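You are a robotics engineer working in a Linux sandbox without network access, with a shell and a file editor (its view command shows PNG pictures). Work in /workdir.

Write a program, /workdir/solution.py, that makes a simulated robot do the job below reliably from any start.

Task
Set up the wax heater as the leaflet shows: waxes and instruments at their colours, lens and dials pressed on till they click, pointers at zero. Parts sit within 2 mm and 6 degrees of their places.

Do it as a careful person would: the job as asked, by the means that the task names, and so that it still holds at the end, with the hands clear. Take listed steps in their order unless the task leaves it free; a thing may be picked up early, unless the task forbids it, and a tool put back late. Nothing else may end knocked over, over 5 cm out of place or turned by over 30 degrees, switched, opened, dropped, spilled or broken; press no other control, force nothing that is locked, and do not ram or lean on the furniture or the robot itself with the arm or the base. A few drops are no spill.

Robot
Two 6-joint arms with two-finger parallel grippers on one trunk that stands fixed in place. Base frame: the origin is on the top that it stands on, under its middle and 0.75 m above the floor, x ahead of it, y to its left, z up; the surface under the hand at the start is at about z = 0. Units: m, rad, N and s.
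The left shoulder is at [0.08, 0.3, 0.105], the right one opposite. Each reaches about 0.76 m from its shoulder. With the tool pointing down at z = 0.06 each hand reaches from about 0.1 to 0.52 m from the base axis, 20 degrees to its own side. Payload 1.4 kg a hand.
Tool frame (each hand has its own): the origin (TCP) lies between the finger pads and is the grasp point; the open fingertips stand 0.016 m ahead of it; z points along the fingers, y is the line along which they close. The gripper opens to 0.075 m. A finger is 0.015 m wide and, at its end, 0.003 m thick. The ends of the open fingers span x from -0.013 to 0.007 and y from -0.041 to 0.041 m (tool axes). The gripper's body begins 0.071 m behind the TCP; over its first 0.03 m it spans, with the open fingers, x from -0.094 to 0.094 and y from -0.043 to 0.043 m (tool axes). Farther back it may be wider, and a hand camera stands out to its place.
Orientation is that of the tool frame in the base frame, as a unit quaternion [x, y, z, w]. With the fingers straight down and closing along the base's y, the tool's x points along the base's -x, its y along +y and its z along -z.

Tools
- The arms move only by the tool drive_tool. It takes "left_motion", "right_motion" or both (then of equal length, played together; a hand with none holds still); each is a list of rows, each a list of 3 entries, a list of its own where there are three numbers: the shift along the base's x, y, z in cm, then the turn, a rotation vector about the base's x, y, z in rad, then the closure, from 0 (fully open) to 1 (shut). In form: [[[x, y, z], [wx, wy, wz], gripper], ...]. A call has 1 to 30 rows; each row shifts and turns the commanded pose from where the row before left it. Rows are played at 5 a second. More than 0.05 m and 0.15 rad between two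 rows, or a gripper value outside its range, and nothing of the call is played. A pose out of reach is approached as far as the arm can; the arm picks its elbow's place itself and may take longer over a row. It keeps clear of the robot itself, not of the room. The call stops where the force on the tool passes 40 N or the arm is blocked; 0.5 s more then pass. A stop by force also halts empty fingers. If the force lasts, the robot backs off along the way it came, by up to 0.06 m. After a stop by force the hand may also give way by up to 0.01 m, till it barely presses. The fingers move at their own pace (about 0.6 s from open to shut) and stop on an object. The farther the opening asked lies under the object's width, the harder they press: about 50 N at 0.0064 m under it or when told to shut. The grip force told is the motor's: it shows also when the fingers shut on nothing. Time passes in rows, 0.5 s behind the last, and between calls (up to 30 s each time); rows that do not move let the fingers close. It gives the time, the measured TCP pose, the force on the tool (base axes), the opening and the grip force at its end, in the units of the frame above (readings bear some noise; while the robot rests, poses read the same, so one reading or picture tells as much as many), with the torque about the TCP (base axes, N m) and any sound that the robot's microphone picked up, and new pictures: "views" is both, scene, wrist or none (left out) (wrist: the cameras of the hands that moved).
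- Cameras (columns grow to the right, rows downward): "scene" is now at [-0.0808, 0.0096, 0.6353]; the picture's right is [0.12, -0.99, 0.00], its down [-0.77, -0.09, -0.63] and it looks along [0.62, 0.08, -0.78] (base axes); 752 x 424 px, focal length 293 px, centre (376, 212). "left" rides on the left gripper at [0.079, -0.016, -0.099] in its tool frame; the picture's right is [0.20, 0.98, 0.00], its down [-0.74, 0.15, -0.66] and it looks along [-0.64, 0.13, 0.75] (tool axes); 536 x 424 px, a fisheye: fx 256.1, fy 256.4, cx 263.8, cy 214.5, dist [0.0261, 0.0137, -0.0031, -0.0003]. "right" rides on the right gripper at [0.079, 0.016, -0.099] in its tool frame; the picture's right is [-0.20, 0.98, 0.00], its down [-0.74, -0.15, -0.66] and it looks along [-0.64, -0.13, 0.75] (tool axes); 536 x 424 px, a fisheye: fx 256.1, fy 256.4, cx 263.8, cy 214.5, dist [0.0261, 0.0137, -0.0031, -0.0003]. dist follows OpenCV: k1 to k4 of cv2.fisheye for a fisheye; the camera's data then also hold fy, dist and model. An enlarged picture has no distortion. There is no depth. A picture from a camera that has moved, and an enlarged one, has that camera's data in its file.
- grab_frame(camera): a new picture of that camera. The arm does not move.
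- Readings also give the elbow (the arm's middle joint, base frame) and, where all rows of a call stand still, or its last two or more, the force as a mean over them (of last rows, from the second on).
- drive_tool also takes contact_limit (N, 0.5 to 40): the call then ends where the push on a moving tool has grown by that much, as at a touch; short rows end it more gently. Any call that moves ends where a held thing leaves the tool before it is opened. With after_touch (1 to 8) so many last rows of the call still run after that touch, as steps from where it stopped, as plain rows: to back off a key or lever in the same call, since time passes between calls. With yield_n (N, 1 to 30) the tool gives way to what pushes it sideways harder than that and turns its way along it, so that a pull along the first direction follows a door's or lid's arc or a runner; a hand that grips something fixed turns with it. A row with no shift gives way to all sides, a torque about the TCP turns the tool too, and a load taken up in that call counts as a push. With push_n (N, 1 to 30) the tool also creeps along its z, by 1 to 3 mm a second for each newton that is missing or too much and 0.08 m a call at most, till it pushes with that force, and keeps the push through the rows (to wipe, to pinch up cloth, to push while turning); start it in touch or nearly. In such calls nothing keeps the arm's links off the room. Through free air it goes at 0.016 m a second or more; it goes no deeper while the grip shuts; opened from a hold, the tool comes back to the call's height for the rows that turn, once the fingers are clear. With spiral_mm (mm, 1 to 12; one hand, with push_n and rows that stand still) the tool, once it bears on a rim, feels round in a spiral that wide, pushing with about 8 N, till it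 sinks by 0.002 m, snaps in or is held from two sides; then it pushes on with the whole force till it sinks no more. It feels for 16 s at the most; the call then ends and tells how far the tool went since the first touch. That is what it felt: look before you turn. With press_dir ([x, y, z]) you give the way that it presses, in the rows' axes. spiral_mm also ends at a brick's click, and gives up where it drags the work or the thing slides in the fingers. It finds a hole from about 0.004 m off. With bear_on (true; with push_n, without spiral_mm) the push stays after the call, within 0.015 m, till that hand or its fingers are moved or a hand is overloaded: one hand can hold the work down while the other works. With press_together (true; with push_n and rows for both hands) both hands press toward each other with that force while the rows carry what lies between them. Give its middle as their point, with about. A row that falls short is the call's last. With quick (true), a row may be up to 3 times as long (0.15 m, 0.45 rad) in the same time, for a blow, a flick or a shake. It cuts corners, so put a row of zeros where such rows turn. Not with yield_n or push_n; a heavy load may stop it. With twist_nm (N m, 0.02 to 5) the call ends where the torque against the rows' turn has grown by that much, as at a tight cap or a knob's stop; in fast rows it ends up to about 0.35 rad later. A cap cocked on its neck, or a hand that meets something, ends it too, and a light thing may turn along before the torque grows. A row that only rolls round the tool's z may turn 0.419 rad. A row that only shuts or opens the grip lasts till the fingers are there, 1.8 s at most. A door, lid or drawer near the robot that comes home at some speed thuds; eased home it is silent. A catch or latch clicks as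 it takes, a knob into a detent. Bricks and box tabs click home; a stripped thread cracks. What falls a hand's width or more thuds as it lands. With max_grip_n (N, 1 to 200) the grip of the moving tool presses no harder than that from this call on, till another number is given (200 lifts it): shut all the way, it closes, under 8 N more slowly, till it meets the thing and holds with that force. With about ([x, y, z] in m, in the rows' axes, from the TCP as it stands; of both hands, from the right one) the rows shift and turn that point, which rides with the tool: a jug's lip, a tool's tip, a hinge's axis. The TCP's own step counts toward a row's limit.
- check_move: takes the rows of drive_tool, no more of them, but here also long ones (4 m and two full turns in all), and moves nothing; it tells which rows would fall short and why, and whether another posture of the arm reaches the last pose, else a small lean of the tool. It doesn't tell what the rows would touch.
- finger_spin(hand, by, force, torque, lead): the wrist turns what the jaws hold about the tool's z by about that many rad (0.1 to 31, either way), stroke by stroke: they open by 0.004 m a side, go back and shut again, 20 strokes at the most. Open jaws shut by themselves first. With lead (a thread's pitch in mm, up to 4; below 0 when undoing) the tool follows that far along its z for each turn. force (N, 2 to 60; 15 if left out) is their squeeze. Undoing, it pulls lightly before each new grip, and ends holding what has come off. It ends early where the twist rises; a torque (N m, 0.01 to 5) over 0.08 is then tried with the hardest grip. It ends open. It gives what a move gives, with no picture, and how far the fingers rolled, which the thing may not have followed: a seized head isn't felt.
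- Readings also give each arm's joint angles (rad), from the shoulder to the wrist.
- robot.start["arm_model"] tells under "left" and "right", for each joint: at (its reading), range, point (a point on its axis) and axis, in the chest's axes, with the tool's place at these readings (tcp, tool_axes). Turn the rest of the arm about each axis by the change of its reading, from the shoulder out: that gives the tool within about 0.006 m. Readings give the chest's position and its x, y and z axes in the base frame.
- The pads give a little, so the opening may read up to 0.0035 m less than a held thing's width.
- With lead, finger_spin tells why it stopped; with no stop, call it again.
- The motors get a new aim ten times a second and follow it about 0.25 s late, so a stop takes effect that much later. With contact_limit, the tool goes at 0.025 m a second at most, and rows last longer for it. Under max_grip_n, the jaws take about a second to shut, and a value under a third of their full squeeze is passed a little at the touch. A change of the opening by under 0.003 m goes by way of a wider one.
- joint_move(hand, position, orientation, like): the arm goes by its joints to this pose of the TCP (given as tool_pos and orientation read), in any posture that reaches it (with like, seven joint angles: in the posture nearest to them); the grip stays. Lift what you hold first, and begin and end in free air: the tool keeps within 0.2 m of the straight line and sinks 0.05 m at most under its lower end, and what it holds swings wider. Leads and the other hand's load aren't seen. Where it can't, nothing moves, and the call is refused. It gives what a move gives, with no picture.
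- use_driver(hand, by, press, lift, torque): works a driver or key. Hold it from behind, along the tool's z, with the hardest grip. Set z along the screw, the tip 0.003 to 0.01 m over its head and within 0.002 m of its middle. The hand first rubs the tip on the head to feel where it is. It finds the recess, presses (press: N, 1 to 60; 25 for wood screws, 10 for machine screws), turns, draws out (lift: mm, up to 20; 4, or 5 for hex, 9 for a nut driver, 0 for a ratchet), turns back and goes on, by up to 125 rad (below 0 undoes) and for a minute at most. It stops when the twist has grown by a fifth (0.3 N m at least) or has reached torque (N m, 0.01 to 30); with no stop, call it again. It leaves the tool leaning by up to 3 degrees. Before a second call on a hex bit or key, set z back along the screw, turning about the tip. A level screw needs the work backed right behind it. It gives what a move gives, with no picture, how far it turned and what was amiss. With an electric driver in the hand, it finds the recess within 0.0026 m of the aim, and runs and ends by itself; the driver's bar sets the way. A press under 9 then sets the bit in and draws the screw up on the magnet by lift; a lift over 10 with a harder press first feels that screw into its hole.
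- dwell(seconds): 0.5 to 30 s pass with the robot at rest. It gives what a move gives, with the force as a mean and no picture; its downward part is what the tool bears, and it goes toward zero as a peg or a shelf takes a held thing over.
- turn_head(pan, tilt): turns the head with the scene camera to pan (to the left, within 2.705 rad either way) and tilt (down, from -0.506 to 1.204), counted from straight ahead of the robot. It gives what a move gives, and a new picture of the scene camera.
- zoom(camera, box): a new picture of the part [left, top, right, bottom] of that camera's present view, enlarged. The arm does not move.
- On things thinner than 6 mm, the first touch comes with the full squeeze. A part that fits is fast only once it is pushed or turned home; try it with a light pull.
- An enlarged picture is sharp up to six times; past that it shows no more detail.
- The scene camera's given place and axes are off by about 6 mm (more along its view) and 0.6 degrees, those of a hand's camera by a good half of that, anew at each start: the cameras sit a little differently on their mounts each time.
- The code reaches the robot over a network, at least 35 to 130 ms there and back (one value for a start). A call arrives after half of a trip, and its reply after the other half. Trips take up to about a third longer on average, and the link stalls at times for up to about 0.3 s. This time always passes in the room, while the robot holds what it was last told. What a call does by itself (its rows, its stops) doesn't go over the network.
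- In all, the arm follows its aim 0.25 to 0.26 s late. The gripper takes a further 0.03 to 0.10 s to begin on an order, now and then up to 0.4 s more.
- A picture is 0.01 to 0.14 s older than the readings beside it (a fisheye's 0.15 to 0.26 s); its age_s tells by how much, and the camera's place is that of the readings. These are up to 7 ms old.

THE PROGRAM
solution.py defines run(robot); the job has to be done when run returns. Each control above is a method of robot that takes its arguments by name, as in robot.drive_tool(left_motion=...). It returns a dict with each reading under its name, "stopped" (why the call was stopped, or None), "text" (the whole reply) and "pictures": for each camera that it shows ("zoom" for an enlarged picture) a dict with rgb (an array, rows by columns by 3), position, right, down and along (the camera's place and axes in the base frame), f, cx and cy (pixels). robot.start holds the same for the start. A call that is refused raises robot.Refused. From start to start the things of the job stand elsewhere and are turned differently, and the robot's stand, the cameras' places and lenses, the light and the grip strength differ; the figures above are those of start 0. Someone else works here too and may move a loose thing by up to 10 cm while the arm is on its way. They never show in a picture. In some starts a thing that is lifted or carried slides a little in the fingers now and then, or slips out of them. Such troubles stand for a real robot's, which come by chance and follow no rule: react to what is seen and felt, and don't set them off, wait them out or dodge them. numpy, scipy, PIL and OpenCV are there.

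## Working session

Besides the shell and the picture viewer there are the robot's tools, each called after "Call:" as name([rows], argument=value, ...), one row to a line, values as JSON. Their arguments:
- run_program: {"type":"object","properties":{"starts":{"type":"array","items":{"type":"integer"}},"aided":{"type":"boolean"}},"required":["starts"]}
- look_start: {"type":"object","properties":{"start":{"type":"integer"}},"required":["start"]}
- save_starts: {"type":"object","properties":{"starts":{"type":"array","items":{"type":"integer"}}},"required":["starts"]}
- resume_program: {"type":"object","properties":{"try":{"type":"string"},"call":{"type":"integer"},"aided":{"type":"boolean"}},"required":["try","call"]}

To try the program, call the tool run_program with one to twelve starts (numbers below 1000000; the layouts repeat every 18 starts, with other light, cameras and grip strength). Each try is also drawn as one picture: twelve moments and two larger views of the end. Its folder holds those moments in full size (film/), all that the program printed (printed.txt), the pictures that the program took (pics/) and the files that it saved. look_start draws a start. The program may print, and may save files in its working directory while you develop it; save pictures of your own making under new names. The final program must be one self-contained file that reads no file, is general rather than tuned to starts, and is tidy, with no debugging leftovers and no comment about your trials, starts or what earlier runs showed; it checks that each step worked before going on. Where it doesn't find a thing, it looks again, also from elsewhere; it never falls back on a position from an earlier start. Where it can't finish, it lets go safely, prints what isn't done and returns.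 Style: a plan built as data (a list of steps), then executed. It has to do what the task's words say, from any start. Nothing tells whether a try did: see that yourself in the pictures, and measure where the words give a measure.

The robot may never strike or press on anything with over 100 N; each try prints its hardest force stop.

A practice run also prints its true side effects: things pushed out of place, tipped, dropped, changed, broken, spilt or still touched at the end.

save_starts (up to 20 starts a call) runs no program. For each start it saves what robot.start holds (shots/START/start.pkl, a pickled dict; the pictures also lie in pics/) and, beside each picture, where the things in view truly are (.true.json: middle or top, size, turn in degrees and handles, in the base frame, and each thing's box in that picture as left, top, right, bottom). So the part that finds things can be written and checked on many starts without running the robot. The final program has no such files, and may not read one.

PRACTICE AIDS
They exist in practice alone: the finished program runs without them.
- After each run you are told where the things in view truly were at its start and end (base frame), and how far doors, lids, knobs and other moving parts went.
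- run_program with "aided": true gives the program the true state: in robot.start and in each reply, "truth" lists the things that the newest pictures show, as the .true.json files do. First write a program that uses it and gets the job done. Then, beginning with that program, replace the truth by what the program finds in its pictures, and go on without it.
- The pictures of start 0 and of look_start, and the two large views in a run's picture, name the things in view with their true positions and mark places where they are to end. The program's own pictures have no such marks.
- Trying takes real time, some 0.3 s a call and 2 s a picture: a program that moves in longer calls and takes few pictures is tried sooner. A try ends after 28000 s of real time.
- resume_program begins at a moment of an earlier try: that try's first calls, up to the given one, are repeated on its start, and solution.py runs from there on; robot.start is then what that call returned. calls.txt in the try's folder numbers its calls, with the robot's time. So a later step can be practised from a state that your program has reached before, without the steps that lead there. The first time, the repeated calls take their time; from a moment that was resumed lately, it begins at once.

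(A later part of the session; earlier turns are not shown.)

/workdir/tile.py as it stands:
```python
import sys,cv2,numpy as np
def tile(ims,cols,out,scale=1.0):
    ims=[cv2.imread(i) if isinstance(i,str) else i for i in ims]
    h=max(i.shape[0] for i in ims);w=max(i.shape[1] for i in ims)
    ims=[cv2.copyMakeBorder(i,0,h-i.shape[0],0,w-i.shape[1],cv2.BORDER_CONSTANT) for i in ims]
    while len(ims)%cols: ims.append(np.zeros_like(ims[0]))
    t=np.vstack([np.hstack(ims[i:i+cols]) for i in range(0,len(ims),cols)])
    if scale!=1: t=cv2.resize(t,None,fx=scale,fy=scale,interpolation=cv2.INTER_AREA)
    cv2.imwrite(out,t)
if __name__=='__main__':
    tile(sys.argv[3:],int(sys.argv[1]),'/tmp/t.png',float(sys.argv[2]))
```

View /tmp/t.png

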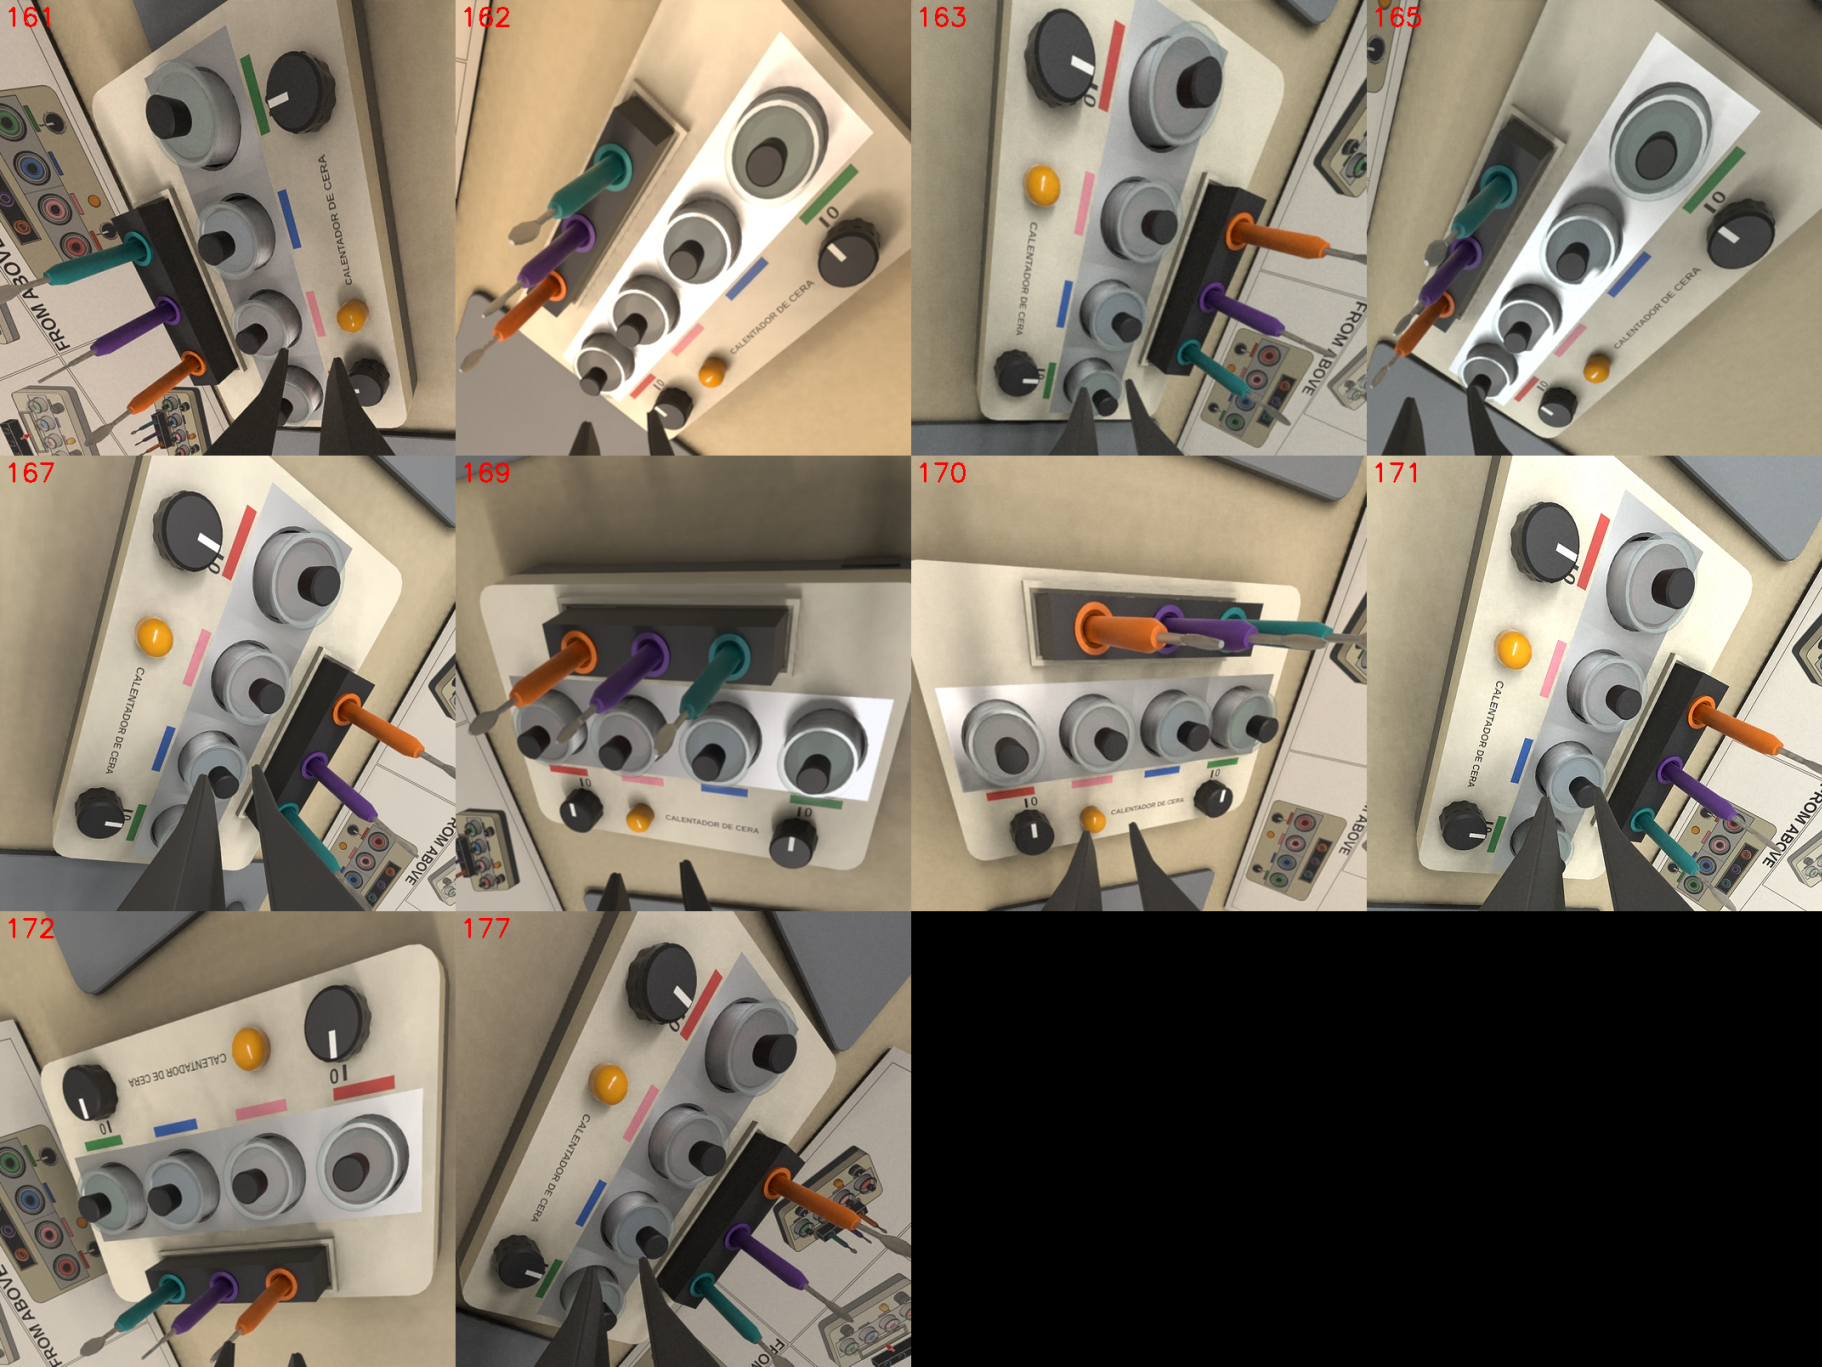

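```bash
cd /workdir; cmp solution.py final_v13.py && echo same; ls; cat sheet.py; cat t_159.py; cat py.py
```

```text
same
aimerr.py
dump
ed.py
endpics.py
ev.py
final_v12.py
final_v13.py
g.npy
g8.npy
g9.npy
getv.py
guard.npz
guard.pkl
holderr.py
lab.py
lib.py
lint.py
load.py
meas.py
mk.sh
mock.py
old
out.txt
pics
probe.pkl
py.py
replay.py
runs
sheet.py
shots
show.py
solution.py
src
src_v1
src_v10
src_v11
src_v12
src_v13
src_v2
src_v3
src_v4
src_v5
src_v6
src_v7
src_v8
src_v9
start0
strip.py
t_159.py
t_159a.py
t_159b.py
t_159c.py
t_159d.py
t_159e.py
t_159f.py
t_base.py
t_c.py
t_cal.py
t_cen.py
t_drag.py
t_drop.py
t_f.py
t_far.py
t_first.py
t_guard.py
t_guard10.py
t_guard2.py
t_guard3.py
t_guard4.py
t_guard5.py
t_guard6.py
t_guard7.py
t_guard8.py
t_guard9.py
t_hold.py
t_lean.py
t_lean2.py
t_lean3.py
t_lens.py
t_near.py
t_origin.py
t_plan.py
t_plug.py
t_plug2.py
t_pots.py
t_reg.py
t_seat.py
t_slide.py
t_survey.py
t_touch.py
t_wall.py
t_wax.py
t_wax2.py
t_x.py
tile.py
# sheet.py RUN COLS SCALE calls.. : labelled pictures of these calls -> /tmp/t.png
import sys,glob,cv2,numpy as np
from tile import tile
def files(run):
    d='/workdir/runs/'+run
    calls=[int(l.split()[0]) for l in open(d+'/calls.txt') if l[0].isdigit() and l.split()[-1] in('zoom','turn_head')]
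    fs=sorted((f for f in glob.glob(d+'/pics/*.png') if not f.split('/')[-1].startswith('000')),key=lambda f:int(f.split('/')[-1].split('_')[0]))
    assert len(fs)==len(calls),(len(fs),len(calls))
    return dict(zip(calls,fs))
if __name__=='__main__':
    F=files(sys.argv[1]); ims=[]
    for c in sys.argv[4:]:
        im=cv2.imread(F[int(c)]); im=cv2.resize(im,(536,536*im.shape[0]//im.shape[1]))[:536]
        cv2.putText(im,c,(5,40),0,1.4,(0,0,255),3); ims.append(im)
    tile(ims,int(sys.argv[2]),'/tmp/t.png',float(sys.argv[3]))
from lib import *
import json,sheet,pickle
F=sheet.files('036_start159')
def pic(f):
    d=json.load(open(f[:-3]+'json')); d['rgb']=cv2.imread(f)[:,:,::-1].copy(); return d
def V(c): return View(pic(F[c]))
plan=make_plan()
class L: pass
def mkarm(hand):
    import mock
    l=L(); l.last=pickle.load(open('/workdir/shots/15/start.pkl','rb')); return Arm(l,hand)
arms=[mkarm(h) for h in SIDE]; arm=arms[1]
room=Room(); bn=[b for a in arms for b in bones(a.hand,Mover.parked(a))]
view=stitch([V(c) for c in range(9,15)],900); print(chart_room(view,room,bn),room.heater.p,np.degrees(heading_of(room.heater.R)))
print('leaflet',room.leaflet[0].pose.p)
room.done=plan[:-1]
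kind=INSTRUMENTS[2]
def wrist(c,arm,width):
    v=V(c); v.read=Pose(v.p,v.R)@arm.given_mount.inv; v.tool=v.read; v.mask=v.blank()
    v.cast=np.zeros(2)
    for finger in Fingers(width).both: v.paint(v.mask,v.tool@finger.rings.reshape(-1,3),2+0.006*v.f[0])
    return v
import sys; sys.path.insert(0,"/workdir"); exec(open(sys.argv[1]).read())
```

```bash
cd /workdir; ls -d */ | head -50; ls tries 2>/dev/null | tail -15; grep -n "^def \|^class \|    def " solution.py | head -220
```

```text
dump/
old/
pics/
runs/
shots/
src/
src_v1/
src_v10/
src_v11/
src_v12/
src_v13/
src_v2/
src_v3/
src_v4/
src_v5/
src_v6/
src_v7/
src_v8/
src_v9/
start0/
19:def rot(v):
23:def rotvec(R):
27:def unit(v):
31:class Pose:
34:    def __init__(self, p, R=np.eye(3)):
37:    def __matmul__(self, other):
42:    def __getitem__(self, index):
46:    def inv(self):
50:    def up(self):
53:    def moved(self, shift, turn=(0, 0, 0)):
56:    def minus(self, other):
60:def stack(poses):
64:class Solid:
67:    def __init__(self, pose, half, is_round=False):
70:    def distance(self, points):
76:    def hides(self, points, eye, grow=0.0):
86:    def corners(self):
95:def foot(hand):
99:def tool_axes(yaw, tilt):
104:def chain(hand, q):
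121:def fk(hand, q):
125:def ik(hand, pose):
145:def joint_margin(q):
149:def heading_of(R):
153:def flat(pose, level=0.0):
158:class View:
161:    def __init__(self, pic):
171:    def bend(self, theta):
176:    def pixels(self, local):
184:    def project(self, points):
187:    def rays(self, px):
199:    def on_level(self, px, z):
203:    def blurred(self, step):
208:    def shows(self, points, px):
217:    def paint(self, mask, points, grow=0):
226:    def blank(self):
230:def stitch(views, f):
249:def segment(a, b, step, tag):
257:def circle(centre, radius, n, tag):
263:def rectangle(x0, x1, y0, y1, z, step, tag):
268:def sample(image, px):
272:def spread(shift, turn):
279:def step_tone(inner, outer):
285:def hue_tone(chroma, plain=0.8):
294:class Fit:
299:    def __init__(self, view, shape, screens=()):
304:    def lay(self, pose, most=260):
320:    def contrast(step, tones):
323:    def strength(self, u, n, tones, half, step):
330:    def run(self, pose, info, reach, prior=None):
367:    def search(self, pose, info, reach, step):
384:    def scale(self, point):
388:    def near(self, poses, reach, info, keep=1):
397:    def sighting(self, known, doubt):
410:class Turned:
415:    def __init__(self, profile, tone=DARK_TONE, step=0.0012, slack=0.00006):
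429:    def hides(self, points, eye):
446:    def edges(self, eye):
447:        def spun(rz, angle):
470:class Marks:
473:    def __init__(self, rows, tones):
476:    def edges(self, eye):
480:class Lofted:
484:    def __init__(self, sections, step):
494:    def edges(self, eye):
499:class MatShape(Lofted):
503:    def __init__(self, point=Z * 0, reach=1.0):
507:    def edges(self, eye):
512:class Fingers:
517:    def __init__(self, opening):
522:    def edges(self, eye):
527:class DialShape(Turned):
530:    def __init__(self):
535:    def edges(self, eye):
542:class WaxTop:
547:    def edges(eye):
551:class LidShape(Turned):
554:    def __init__(self):
560:    def edges(self, eye):
573:class StandShape(Lofted):
577:    def __init__(self):
582:    def edges(self, eye):
592:class HeaterShape:
597:    def __init__(self, solids=()):
609:    def edges(self, eye):
622:class Kind:
627:    def __init__(self, name, colour, shape, bulk, blot, rests, whole=None):
638:    def solids(self, pose):
641:    def resting(self, point, R, level):
645:    def seen_resting(self, eye, point, R, level):
650:    def settled(self, R):
660:    def attitudes(self, upright):
672:def instrument(colour, is_whole):
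694:class Part:
698:    def __init__(self, kind, pose, score=1.0):
703:    def middle(self):
706:    def solids(self):
714:def chroma_of(rgb):
719:def has_colour(chroma, colour, most=0.4):
721:    def apart(c, values):
731:def heater_body(pose):
735:class Chart:
739:    def __init__(self, view, level, centre=(0.36, 0.0), half=(0.38, 0.9)):
750:    def cover(self, solids, grow=2):
757:    def keep_off(self, solids):
761:    def patch(self, colour):
771:    def spots(self, colour, size, least, most):
782:    def block(self, mask, half, border):
796:def pointed(view, pose):
804:def ringed(view, pose):
806:    def doubt(turned):
817:def is_wrong_end(fit):
826:def fit_part(view, kind, poses, reach, info, screens=(), keep=1):
837:def steeliness(fit):
855:def purity(fit, kind):
875:def fit_resting(view, kind, poses, reach, room, screens, doubt, keep=1):
896:def find_at(view, kind, point, room, screens, upright, doubt):
903:def find_parts(chart, wanted, room, screens, doubt):
919:def distinct(parts, wanted, eye, known=()):
931:def find_loose(view, room, wanted, known, doubt, centre, half, on_deck):
946:def refind_heater(view, room, reach):
954:def find_heater(view):
971:def true_eye(view, heater):
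984:def find_furniture(chart, table):
1004:def table_cast(view, centre, half, solids=()):
1012:def find_sides(chart, table):
1023:def chart_room(view, room, arms):
1049:def beam(a, b, half):
1055:def bones(hand, q):
1081:def hand_balls(hand, opening, finger=FINGER, body=BODY):
1087:def guard_gap(hand, motors, opening):
1094:def wrist_gap(hand, tools, solids):
1102:def clearance(tools, balls, solids, most=0.03, table=True):
1121:class Room:
1124:    def __init__(self):
1129:    def level(self, point):
1134:    def fitted(self, heater, without=None):
1138:    def is_under_lid(self, step):
1141:    def on_show(self):
1145:    def heater_shape(self):
1148:    def unfitted(self):
1151:    def doubts(self, part):
1156:    def missing(self):
1159:    def lacks(self, kinds):
1162:    def solids(self, without=None):
1173:def jacobian(hand, q, point):
1182:def fused(given, sightings):
1189:class Arm:
1192:    def __init__(self, link, hand):
1201:    def forget(self):
1206:    def reading(self, name):
1209:    def read(self):
1212:    def motors(self, read=None):
1216:    def tool_at(self, motors):
1220:    def tool(self, read=None):
1223:    def solve(self, pose):
1227:    def rows(self, path, pace):
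1240:    def follow(self, path, pace=0.04, rest=0, **options):
1244:    def rest(self):
1249:    def pushing(self, motors, point, force):
1253:    def reaches(self, path):
1262:    def picture(self, point, radius):
1272:    def place(self, view):
1277:    def find_fingers(self):
1287:    def learn(self, fit, known, doubt, is_datum=False):
1299:    def slopes(self, motors, point):
1305:    def adjust(self):
1331:class Link:
1334:    def __init__(self, robot):
1337:    def call(self, name, **arguments):
1344:    def drive(self, paths, pace=0.04, rest=0, **options):
1362:    def zoom(self, camera, whole, local, radius):
1394:def tightness(gap):
1398:def way_out(tools):
1404:def raised(tools, height):
1408:class Grips:
1412:    def __init__(self, kind):
1443:def rise_over(tool, kind, pose):
1448:def efforts(arm, tools, width, solids, slack=0.0, give=0.0, rise=RISE):
1469:def effort_table(arms, kind, pose, solids, slack=0.0, give=0.0):
1480:def skewed_table(arms, part, solids, skew):
1491:def bearings(off):
1507:def free_spots(room, part, near):
1522:def rests(room, part, near):
1532:class Move:
1537:    def __init__(self, cost, arm, part, grasp, span, hold, width, goal, is_last):
1543:    def tool(self):
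1547:    def rise(self):
1551:def plan_move(arms, room, part, seat, slack, licence, allows):
1568:    def any_spin(n):
1571:    def reduced(n):
1575:    def tips(n):
1582:    def put_cost(n):
1625:def length(path):
1629:def tools_along(arm, path):
1634:def vias(arm, q):
1641:def route(arm, goal, balls, solids, least=0):
1657:def polar(hand, radius, azimuth, height, tilt, spin=0.0):
1662:def stations(hand):
1668:def viewpoints(arm, point, room, most, slant=0.0):
1686:class Trouble(Exception):
1694:class Mover:
1697:    def __init__(self, robot):
1704:    def parked(arm):
1708:    def check(stopped):
1712:    def use(self, arm):
1717:    def way(self, arm, goal):
1729:    def travel(self, arm, goal):
1733:    def hover(self, arm, tool, height):
1740:    def park(self):
1746:    def is_near(arm, tools):
1750:    def allows(self, arm, tool, span, spare=0.003):
1762:    def line(arm, tool):
1772:    def shift(self, arm, way, pace=0.008):
1775:    def settle(self, arm, tool, tolerance=0.001, shake=SHAKE):
1794:    def open_to(arm, opening, force=GRIP_FORCE):
1798:    def spread_to(self, arm, opening):
1803:    def withdraw(self, arm, height=RISE):
1811:    def holds(self):
1817:def in_axes(R, info):
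```

```bash
cd /workdir; ls runs | tail -12; for s in 167 177; do echo == $s; ls runs/038_start$s; cat runs/038_start$s/printed.txt; done; grep -n -i "wax" solution.py | head -60
```

```text
037_start152
037_start159
038_start161
038_start162
038_start163
038_start165
038_start167
038_start169
038_start170
038_start171
038_start172
038_start177
== 167
calls.txt
film
film.png
pics
printed.txt
solution.py
Setback: no pot where it was seen
Setback: stopped in row 8 (left hand): the held thing left the tool; the commanded pose is now the measured one
The wax heater is set up.
== 177
calls.txt
film
film.png
pics
printed.txt
solution.py
Setback: stopped in row 8 (left hand): the held thing left the tool; the commanded pose is now the measured one
Setback: the pot is not in the hand
Setback: the plug is not in the hand
Setback: no plug where it was seen
The wax heater is set up.
542:class WaxTop:
543:    """The flat top of a wax in its pot, where it is lighter than the chamfer round it."""
569:WAXES, HANDLES = ('red', 'pink', 'blue', 'green'), ('orange', 'purple', 'teal')
602:        self.tones += [step_tone(bar, self.CREAM) for bar in self.BARS] + [hue_tone(CHROMA[c]) for c in WAXES]
619:MAT, WAX_DEPTH = 0.008, 0.008
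683:                                 (12, 26, MARKED, 1), (0, 26, SKIP, 0)], hue_tone(CHROMA[c])), [(0, 26, 13.5)], 24, (0, 90)) for c in WAXES]
957:    spots = [(x, p) for x, colour in zip(WELL_X, WAXES) for size in (0.03, 0.008) for p in chart.spots(colour, size, 0.2, 4)]
1142:        """The steps done whose parts lie open to knocks: a wax is safe in its pot, and a pot under its lid."""
1492:    """Poses of the shut fingers on a wax that lies so far off the middle of its pot, counted from there, with their costs:
1503:    lever, row = np.nonzero((reach * (heights < WAX_DEPTH)).max(2) < 0.0138)
2050:    def see_wax(self, place):
2051:        """How far a wax's top lies off its place, which is given in the heater's axes."""
2059:            view.mask |= 1 - view.paint(view.blank(), top @ circle(Z * WAX_DEPTH, 0.0148, 32, 0)[:, :3])
2060:            fit = Fit(view, WaxTop).near([top], 0.003, spread((0.003, 0.003, 0.0001), 0.003), 2)
2063:        raise Trouble('the wax does not show')
2073:            rim = seat.inv @ (top + (view.p - top) * (WAX_DEPTH / (view.p - top)[:, 2:]))
2125:    wells = list(zip(WAXES, WELL_X, PLUGS))
2127:            + [Step(f'{c} wax in its pot', plug, (x, WELL_Y, floor + 0.004), 0.034, drop=0.018) for c, x, plug in wells]
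2128:            + [Step(f'lid on the {c} wax', LID, (x, WELL_Y, floor + 0.032), 0.006) for c, x, _ in wells]
2141:    is_centred: for each wax that was seen to, whether it lies in the middle of its pot."""
2343:        """Bears lightly with the shut fingertips on a wax that lies so far off its place, and draws them along a level way."""
2344:        (tools, tipping), above = bearings(off), WAX_DEPTH + 0.004
2363:        """Draws a wax that has landed off the middle of its pot toward it; tells whether it is near enough.
2368:                before, off = off, self.see_wax(place)
2466:    print('Not done: ' + ', '.join(left) if left else 'The wax heater is set up.')
```

```bash
cd /workdir; sed -n 2030,2466p solution.py
```

```text
            pose = arm.learn(fit, known, spread((across, across, 0.001), (0.02, 0.02, 1)))
        if fit.is_level or (pose @ kind.hull)[:, 2].min() < fit.under + 0.006 < DECK:
            pose = kind.seen_resting(view.p, pose @ kind.middle, kind.settled(pose.R) if fit.is_level else pose.R, fit.under)
        part.pose, part.score = pose, fit.score
        self.see_mats(view, part.middle, screens + part.solids())
        part.is_surveyed, part.is_checked = False, True
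        return True

    def see_hold(self):
        """Finds how the part sits in the hand."""
        move = self.held
        arm, kind = move.arm, move.part.kind
        if not self.holds():
            raise Trouble(f'the {kind.name} is not in the hand')
        view = arm.picture(arm.tool() @ move.hold @ kind.middle, 0.008 + kind.radius)
        fit = fit_hold(view, kind, move.taken)
        hold = view.tool.inv @ fit.pose
        if fit.score > 0.4:
            move.hold, move.taken = hold, hold if moved_by(kind, hold, move.taken) > 0.004 else move.taken

    def see_wax(self, place):
        """How far a wax's top lies off its place, which is given in the heater's axes."""
        point = self.room.heater @ place * [1, 1, 0] + Z * DECK
        is_over = self.busy is not None and np.linalg.norm((self.busy.tool().p - point)[:2]) < 0.03
        for slant in (None, 0.2, 0.45)[not is_over:]:
            arm = self.busy if slant is None else self.look_at(point, slant=slant)
            self.check(arm is None and 'no way to see the heater')
            heater, view = self.see_heater(arm, point)
            top = heater @ Pose(place)
            view.mask |= 1 - view.paint(view.blank(), top @ circle(Z * WAX_DEPTH, 0.0148, 32, 0)[:, :3])
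            fit = Fit(view, WaxTop).near([top], 0.003, spread((0.003, 0.003, 0.0001), 0.003), 2)
            if fit.score > 0.7 and fit.seen > 0.5:
                return (fit.pose.p - top.p) * [1, 1, 0]
        raise Trouble('the wax does not show')

    def see_seat(self, arm, step, heater):
        """Whether the hand's camera shows the step's part in its seat; if not, the part where it shows near by, or None."""
        kind, seat = step.kind, heater @ step.seat
        view = arm.picture(seat @ kind.middle, 0.014 + kind.radius)
        screens = [heater_body(heater.moved(-Z * 0.0005))] + [Solid(heater @ TRIM[0].pose, TRIM[0].half)] * (kind is STAND)
        screens += [s for s in self.room.fitted(heater, step) if kind is STAND or s.distance(seat @ kind.middle) > 0.012]
        if kind in PLUGS:
            top = seat @ np.vstack([circle(Z * kind.height, r, 16, 0)[:, :3] for r in (0.003, 0.007, 0.01)])
            rim = seat.inv @ (top + (view.p - top) * (WAX_DEPTH / (view.p - top)[:, 2:]))
            top = top[(np.hypot(rim[:, 0], rim[:, 1]) < 0.014) & view.shows(top, view.project(top))]
            share = has_colour(chroma_of(sample(view.blurred(2), view.project(top)[None])[0]) - view.cast, kind.colour, 0.6).mean() if len(top) else 0
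            return share > 0.6, None
        ray, info = unit(seat @ kind.middle - view.p), spread(0.002, 0.03)
        info[:3, :3] += np.outer(ray, ray) / 0.0007 ** 2
        fit = fit_part(view, kind, [seat], 0.002, info, screens)
        aside, turn = np.linalg.norm(np.cross(fit.pose @ kind.middle - seat @ kind.middle, ray)), seat.R.T @ fit.pose.minus(seat)[3:]
        play = 1.5 if kind in INSTRUMENTS else 1
        is_level = np.linalg.norm(turn[:2] / (0.11, 0.033 if kind is STAND else 0.11)) < play
        if fit.score > 0.55 / play and aside < 0.0035 * play and is_level and abs(turn[2]) < 0.07:
            return True, None
        turns = [Z * 0] + [rot(Z * a) @ X * 0.2 for a in np.arange(6) * np.pi / 3]
        poses = [seat.moved(Z * up, turn) for up in (0.003, step.entry) for turn in turns]
        fit = fit_part(view, kind, poses, 0.012, spread(0.006, 0.15), screens, 4)
        return False, Part(kind, fit.pose, fit.score) if fit.score * min(1, 0.3 + purity(fit, kind)) > 0.6 else None

    def review(self, steps, arm=None):
        """Takes in which of these steps' parts are in their seats. What seems not to be is looked at again from elsewhere."""
        room, found = self.room, {}
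        for slant in (None, 0.5, 0.25)[arm is None:]:
            point = np.mean([room.heater @ step.seat.p for step in steps], 0) * [1, 1, 0] + Z * DECK
            arm = arm if slant is None else self.look_at(point, slant=slant)
            self.check(arm is None and 'no way to see the heater')
            heater, _ = self.see_heater(arm, point)
            for step in list(steps):
                is_seated, part = self.see_seat(arm, step, heater)
< truncated lines 137-205 >
....room, step.kind
        parts = [p for p in room.loose if p.kind is kind]
        move = self.choose(step, parts)
        for _ in range(6):
            if move is None:
                for part in parts:
                    self.confirm(part)
                move = self.choose(step, parts)
            if move is None:
                self.lose(parts[0].middle)
                raise Trouble(f'no way to reach the {kind.name}')
            arm, part, before, self.attempt = move.arm, move.part, move.part.pose, move
            self.hover(arm, move.tool, move.rise)
            self.spread_to(arm, move.span + (0.03 if guard_gap(arm.hand, arm.motors(), move.span + 0.03) > 0.01 else 2 * GAP))
            is_above = self.locate(arm, part)
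            if not is_above:
                self.confirm(part, arm)
            shift = np.linalg.norm(part.middle - before @ kind.middle) + 0.04 * np.linalg.norm(part.pose.minus(before)[3:])
            is_free = np.isfinite(efforts(arm, stack([move.tool]), move.span, room.solids(part), give=0.0015)[0])
            if shift > 0.015 or not (is_free and self.allows(arm, move.tool, move.span, 0)):
                move = self.choose(step, [part]) or self.choose(step, parts)
            elif shift < 0.006:
                if not is_above:
                    self.hover(arm, move.tool, move.rise)
                return move
        raise Trouble(f'the {kind.name} does not stay in place')

    def pick(self, step):
        move, room, kind = self.approach(step), self.room, step.kind
        arm, part, tool = move.arm, move.part, move.tool
        ways = stack([raised(tool, h) for h in (0, 0.015, 0.03)])
        room_left = {gap: min(clearance(ways, hand_balls(arm.hand, move.span + 2 * gap), room.solids(part)).min(),
                              guard_gap(arm.hand, arm.solve(ways), move.span + 2 * gap).min() - 0.007) for gap in (0.015, 0.009, GAP)}
        gap = next(g for g, left in room_left.items() if left > min(0.005, room_left[GAP] - 0.0003))
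        self.spread_to(arm, move.span + 2 * gap)
        height = min(move.rise, (arm.tool().p - tool.p) @ way_out(tool))
        self.check(arm.follow(self.line(arm, raised(tool, height - 0.015))))
        self.settle(arm, tool)
        move.hold = Pose((arm.tool().inv @ tool @ PADS.p - PADS.p) * [1, 0, 1]) @ move.hold
        self.open_to(arm, 0, FIRM_GRIP_FORCE if step.click else GRIP_FORCE)
        self.held, move.taken = move, move.hold
        if not self.holds():
            self.held = None
            self.open_to(arm, max(move.span, arm.reading('grip_width')) + 2 * gap)
            raise Trouble(f'the {kind.name} is not in the hand')
        room.loose.remove(part)
        self.attempt = None
        self.check(self.withdraw(arm))

    def aim(self, poses, slack=0.0):
        """Makes that one of these poses the held part's goal which is easiest to reach; tells whether there is one."""
        move = self.held
        tools = stack(poses) @ move.hold.inv
        cost = efforts(move.arm, tools, move.width, self.room.solids(), slack, 0.0015)
        if np.isinf(cost.min()):
            cost = efforts(move.arm, tools, move.width, self.room.solids(), slack, 0.0015, 0.8 * RISE)
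        cost += 3 * np.linalg.norm((tools.R - (move.goal @ move.hold.inv).R) / 2, axis=(1, 2))
        cost += 20 * np.linalg.norm(stack(poses).p - move.goal.p, axis=1)
        if np.isfinite(cost.min()):
            move.goal = poses[cost.argmin()]
        return np.isfinite(cost.min())

    def aim_at_seat(self, step, heater):
        seat, move = heater @ step.seat, self.held
        if step.kind in PLUGS and move.goal.up[2] < 0:
            seat = seat @ Pose(Z * step.kind.height, rot(X * np.pi))
        if step.kind in (DIAL, STAND):
            return self.aim([seat])
        now = heading_of(seat.R.T @ move.goal.R)
        return self.aim([seat @ Pose(Z * 0, rot(Z * (now + a))) for a in np.arange(48) * np.pi / 24], step.drop and step.entry - 0.01)

    def let_go(self):
        move, self.held = self.held, None
        move.arm.follow([move.arm.motors()], pace=0.01)
        self.open_to(move.arm, move.width + 0.008)
        self.withdraw(move.arm, rise_over(move.arm.tool(), move.part.kind, move.arm.tool() @ move.hold))

    def aim_at_table(self):
        """Makes a free place on the table the held part's goal, flat if it can be; gives from how high it has to be let go."""
        move, room = self.held, self.room
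        now, kind = move.arm.tool() @ move.hold, move.part.kind
        spots = free_spots(room, move.part, now.p * [1, 1, 0])
        for axes in (kind.settled(now.R), tool_axes(0, 0.2) @ move.hold.R):
            poses = [kind.resting(spot, rot(Z * a) @ axes, room.level(spot)) for spot in spots for a in np.arange(12) * np.pi / 6]
            for slack in (0.002, 0.008, 0.016):
                if poses and self.aim(poses, slack):
                    return slack
        raise Trouble('no room to set it down')

    def set_down(self):
        """Sets the held part down on the table: at its goal if that is one, else wherever there is room."""
        move, room = self.held, self.room
        arm, kind = move.arm, move.part.kind
        slack = 0.002 if not move.is_last and self.aim([move.goal], 0.002) else self.aim_at_table()
        self.hover(arm, move.goal @ move.hold.inv, 0.03 + slack)
        self.see_hold()
        self.check(arm.follow(self.line(arm, (move.goal @ move.hold.inv).moved(Z * (slack - 0.006))), pace=0.012))
        middle = arm.tool() @ move.hold @ kind.middle
        self.let_go()
        room.loose.append(Part(kind, kind.resting(middle, kind.settled(move.goal.R), room.level(middle))))
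        room.loose[-1].failures = move.part.failures + [move] * move.is_last

    def insert(self, step):
        """Lowers the held part from just above its entry; tells whether it went home."""
        move = self.held
        arm = move.arm

        def height():
            return (arm.tool() @ move.hold).minus(move.goal)[2]

        self.link.heard = ''
        self.shift(arm, -Z * (height() - step.entry + 0.009))
        if step.click:
            left = height()
            home = arm.solve(arm.tool().moved(-Z * min(left, 0.002)))
            for force in (6, 10, 15, 22) if left < step.entry - 0.0015 else (6,):
                if 'snap' not in self.link.heard:
                    self.check(arm.follow([arm.pushing(home, move.goal.p, -Z * force)], pace=0.008))
            return 'snap' in self.link.heard
        left = height()
        if step.entry > 0.01 and left < step.entry - 0.0025:
            self.shift(arm, -Z * (left - (step.drop or -0.003)))
            left = height()
        if step.drop and left < step.drop + 0.002:
            self.settle(arm, (move.goal @ move.hold.inv).moved(Z * step.drop), 0.0006, SHAKE[4:])
        return left < (step.entry - 0.007 if step.drop else 0.003)

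    def prove(self, step, arm):
        """Looks whether the part that this arm has just let go is in its seat; if it can't tell, a hand looks from elsewhere."""
        try:
            self.review([step], arm)
        except Trouble as trouble:
            self.recover(trouble)
            self.review([step])

    def put(self, step):
        """Brings the held part to the step's seat; tells whether it was let go there."""
        move, room = self.held, self.room
        arm = move.arm

        def over(lift, nudge=Z * 0):
            tool = move.goal @ move.hold.inv
            return tool.moved(Z * (step.entry + lift) + flat(tool).R @ nudge)

        def is_aimed():
            heater, _ = self.see_heater(arm, move.goal.p * [1, 1, 0] + Z * DECK)
            return self.aim_at_seat(step, heater)

        if not self.aim_at_seat(step, room.heater):
            return False
        for nudge in NUDGES:
            for _ in range(3):
                self.hover(arm, over(0), 0.025)
                self.see_hold()
                if not is_aimed():
                    return False
                if np.linalg.norm(over(0).minus(arm.tool()) * [1, 1, 0, 0.05, 0.05, 0.05]) < 0.01:
                    break
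            self.settle(arm, over(0.006, nudge), 0.002)
            if not is_aimed():
                return False
            self.settle(arm, over(0.003, nudge), 0.0007)
            if self.insert(step):
                self.link.heard = ''
                self.let_go()
                if step.click and 'pop' in self.link.heard:
                    room.loose.append(Part(step.kind, move.goal.moved(Z * step.entry)))
                else:
                    room.done.append(step)
                    self.prove(step, arm)
                return True
            self.check(arm.follow([arm.motors()] + self.line(arm, over(0.012)), pace=0.01))
        return False

    def drag(self, place, off, way):
        """Bears lightly with the shut fingertips on a wax that lies so far off its place, and draws them along a level way."""
        (tools, tipping), above = bearings(off), WAX_DEPTH + 0.004
        costs = np.array([efforts(arm, tools.moved(self.room.heater @ place), 0, self.room.solids(), above, 0.0015)
                          + tipping + 0.5 * np.linalg.norm(tools.R - arm.tool().R, axis=(1, 2)) for arm in self.arms])
        self.check(np.isinf(costs.min()) and 'out of reach')
        arm, tool = self.arms[costs.min(1).argmin()], tools[costs.min(0).argmin()]
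        self.hover(arm, tool.moved(self.room.heater @ place), above + 0.02)
        self.open_to(arm, 0)
        heater, _ = self.see_heater(arm, self.room.heater @ place * [1, 1, 0] + Z * DECK)
        self.settle(arm, tool.moved(heater @ place + Z * above))
        self.shift(arm, -Z * (above + 0.004), 0.005)
        goal = arm.tool().p + way
        for _ in range(8):
            left = (goal - arm.tool().p) * [1, 1, 0]
            if left @ unit(way) > 0.0005:
                self.shift(arm, left + unit(way) * 0.0005)
        self.check(arm.follow([arm.motors(), arm.solve(raised(arm.tool(), above))], pace=0.006))
        self.withdraw(arm, 0.04)

    def centre(self, step):
        """Draws a wax that has landed off the middle of its pot toward it; tells whether it is near enough.
        A stroke is longer than the way by what is lost in the give of the hand and the pot."""
        place, off, spare = step.seat @ (Z * step.kind.height), None, 0.0
        for strokes_left in range(MOST_STROKES, -1, -1):
            try:
                before, off = off, self.see_wax(place)
                if np.linalg.norm(off) < 0.0012 or not strokes_left:
                    return np.linalg.norm(off) < 0.002
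                spare = np.clip(spare + (0.0008 if before is None or off @ before > 0 else -0.0008), 0, 0.003)
                self.drag(place, off, -off - unit(off) * spare)
            except Trouble as trouble:
                self.recover(trouble)
        return False

    def lose(self, point):
        self.loss, self.is_stale = point, True

    def recover(self, trouble):
        """Brings the hand into free air. A part that has left it is lost; one that has turned in it is to be set down."""
        print('Setback:', trouble)
        arm = self.busy
        if self.attempt:
            self.attempt.part.misses.append((self.attempt.arm, (self.attempt.part.pose @ self.attempt.hold.inv).R))
            self.attempt = None
        if arm is None:
            return
        if self.held and not self.holds():
            if arm.reading('grip_width') > 0.005:
                self.held.width, self.held.is_last = arm.reading('grip_width') + 0.001, False
                self.held.goal = arm.tool() @ self.held.hold
            else:
                self.held = None
                self.lose(arm.tool().p)
        if clearance(stack([arm.tool()]), hand_balls(arm.hand, 0.04), self.room.solids())[0] < 0.025:
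            self.withdraw(arm)

    def take_stock(self, plan, kind):
        """Looks for all that is not in its place, a part of this kind first of all: it may have fallen into a seat."""
        self.is_stale = False
        self.survey()
        if self.loss is not None and np.linalg.norm((self.loss - self.room.heater.p)[:2]) < 0.17:
            open_seats = [s for s in plan if s.kind is kind and not s.click and s not in self.room.done and self.room.missing()[kind] > 0]
            if open_seats or self.room.on_show():
                self.review(self.room.on_show() + open_seats)
        self.sweep([kind])

    def carry(self, plan, step):
        """Brings a part for the step to its seat, or a stage nearer."""
        if self.held and self.held.part.kind is not step.kind:
            return self.set_down()
        if step in self.room.done:
            self.is_centred[step] = self.centre(step)
            return None
        if not self.held and (self.is_stale or not any(p.kind is step.kind for p in self.room.loose)):
            return self.take_stock(plan, step.kind)
        if not self.held:
            self.pick(step)
        self.held.tries += 1
        if not (self.held.is_last and self.held.tries <= 2 and self.put(step)):
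            self.set_down()

    def work(self, plan):
        """Does the first step that is not done, again and again, till a last look finds all in place."""
        carries = {step: 0 for step in plan + [None]}
        while True:
            step = next((s for s in plan if s not in self.room.done or s.kind in PLUGS and s not in self.is_centred), None)
            carries[step] += 1
            if carries[step] > MOST_CARRIES:
                raise Trouble(f'gave up on the {step.name}' if step else 'no last look at the heater')
            try:
                if step:
                    self.carry(plan, step)
                    continue
                self.review(self.room.on_show())
                if len(self.room.done) == len(plan):
                    return
            except Trouble as trouble:
                self.recover(trouble)

    def finish(self):
        """Sets down what is held, at the worst straight below the hand, and draws the hands back."""
        for attempt in range(5):
            try:
                if self.held and attempt < 3:
                    self.set_down()
                elif self.held:
                    arm = self.held.arm
                    arm.follow(self.line(arm, Pose(arm.tool().p * [1, 1, 0], arm.tool().R)), contact_limit=6)
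                    self.let_go()
                return self.park()
            except Trouble as trouble:
                self.recover(trouble)


def run(robot):
    job, plan = Job(robot), make_plan()
    try:
        job.start_up()
        job.work(plan)
    except Exception as trouble:  # whatever has gone wrong, the hands still let go safely
        print('Stopped:', trouble)
    job.finish()
    left = [step.name for step in plan if step not in job.room.done or not job.is_centred.get(step, True)]
    print('Not done: ' + ', '.join(left) if left else 'The wax heater is set up.')
```

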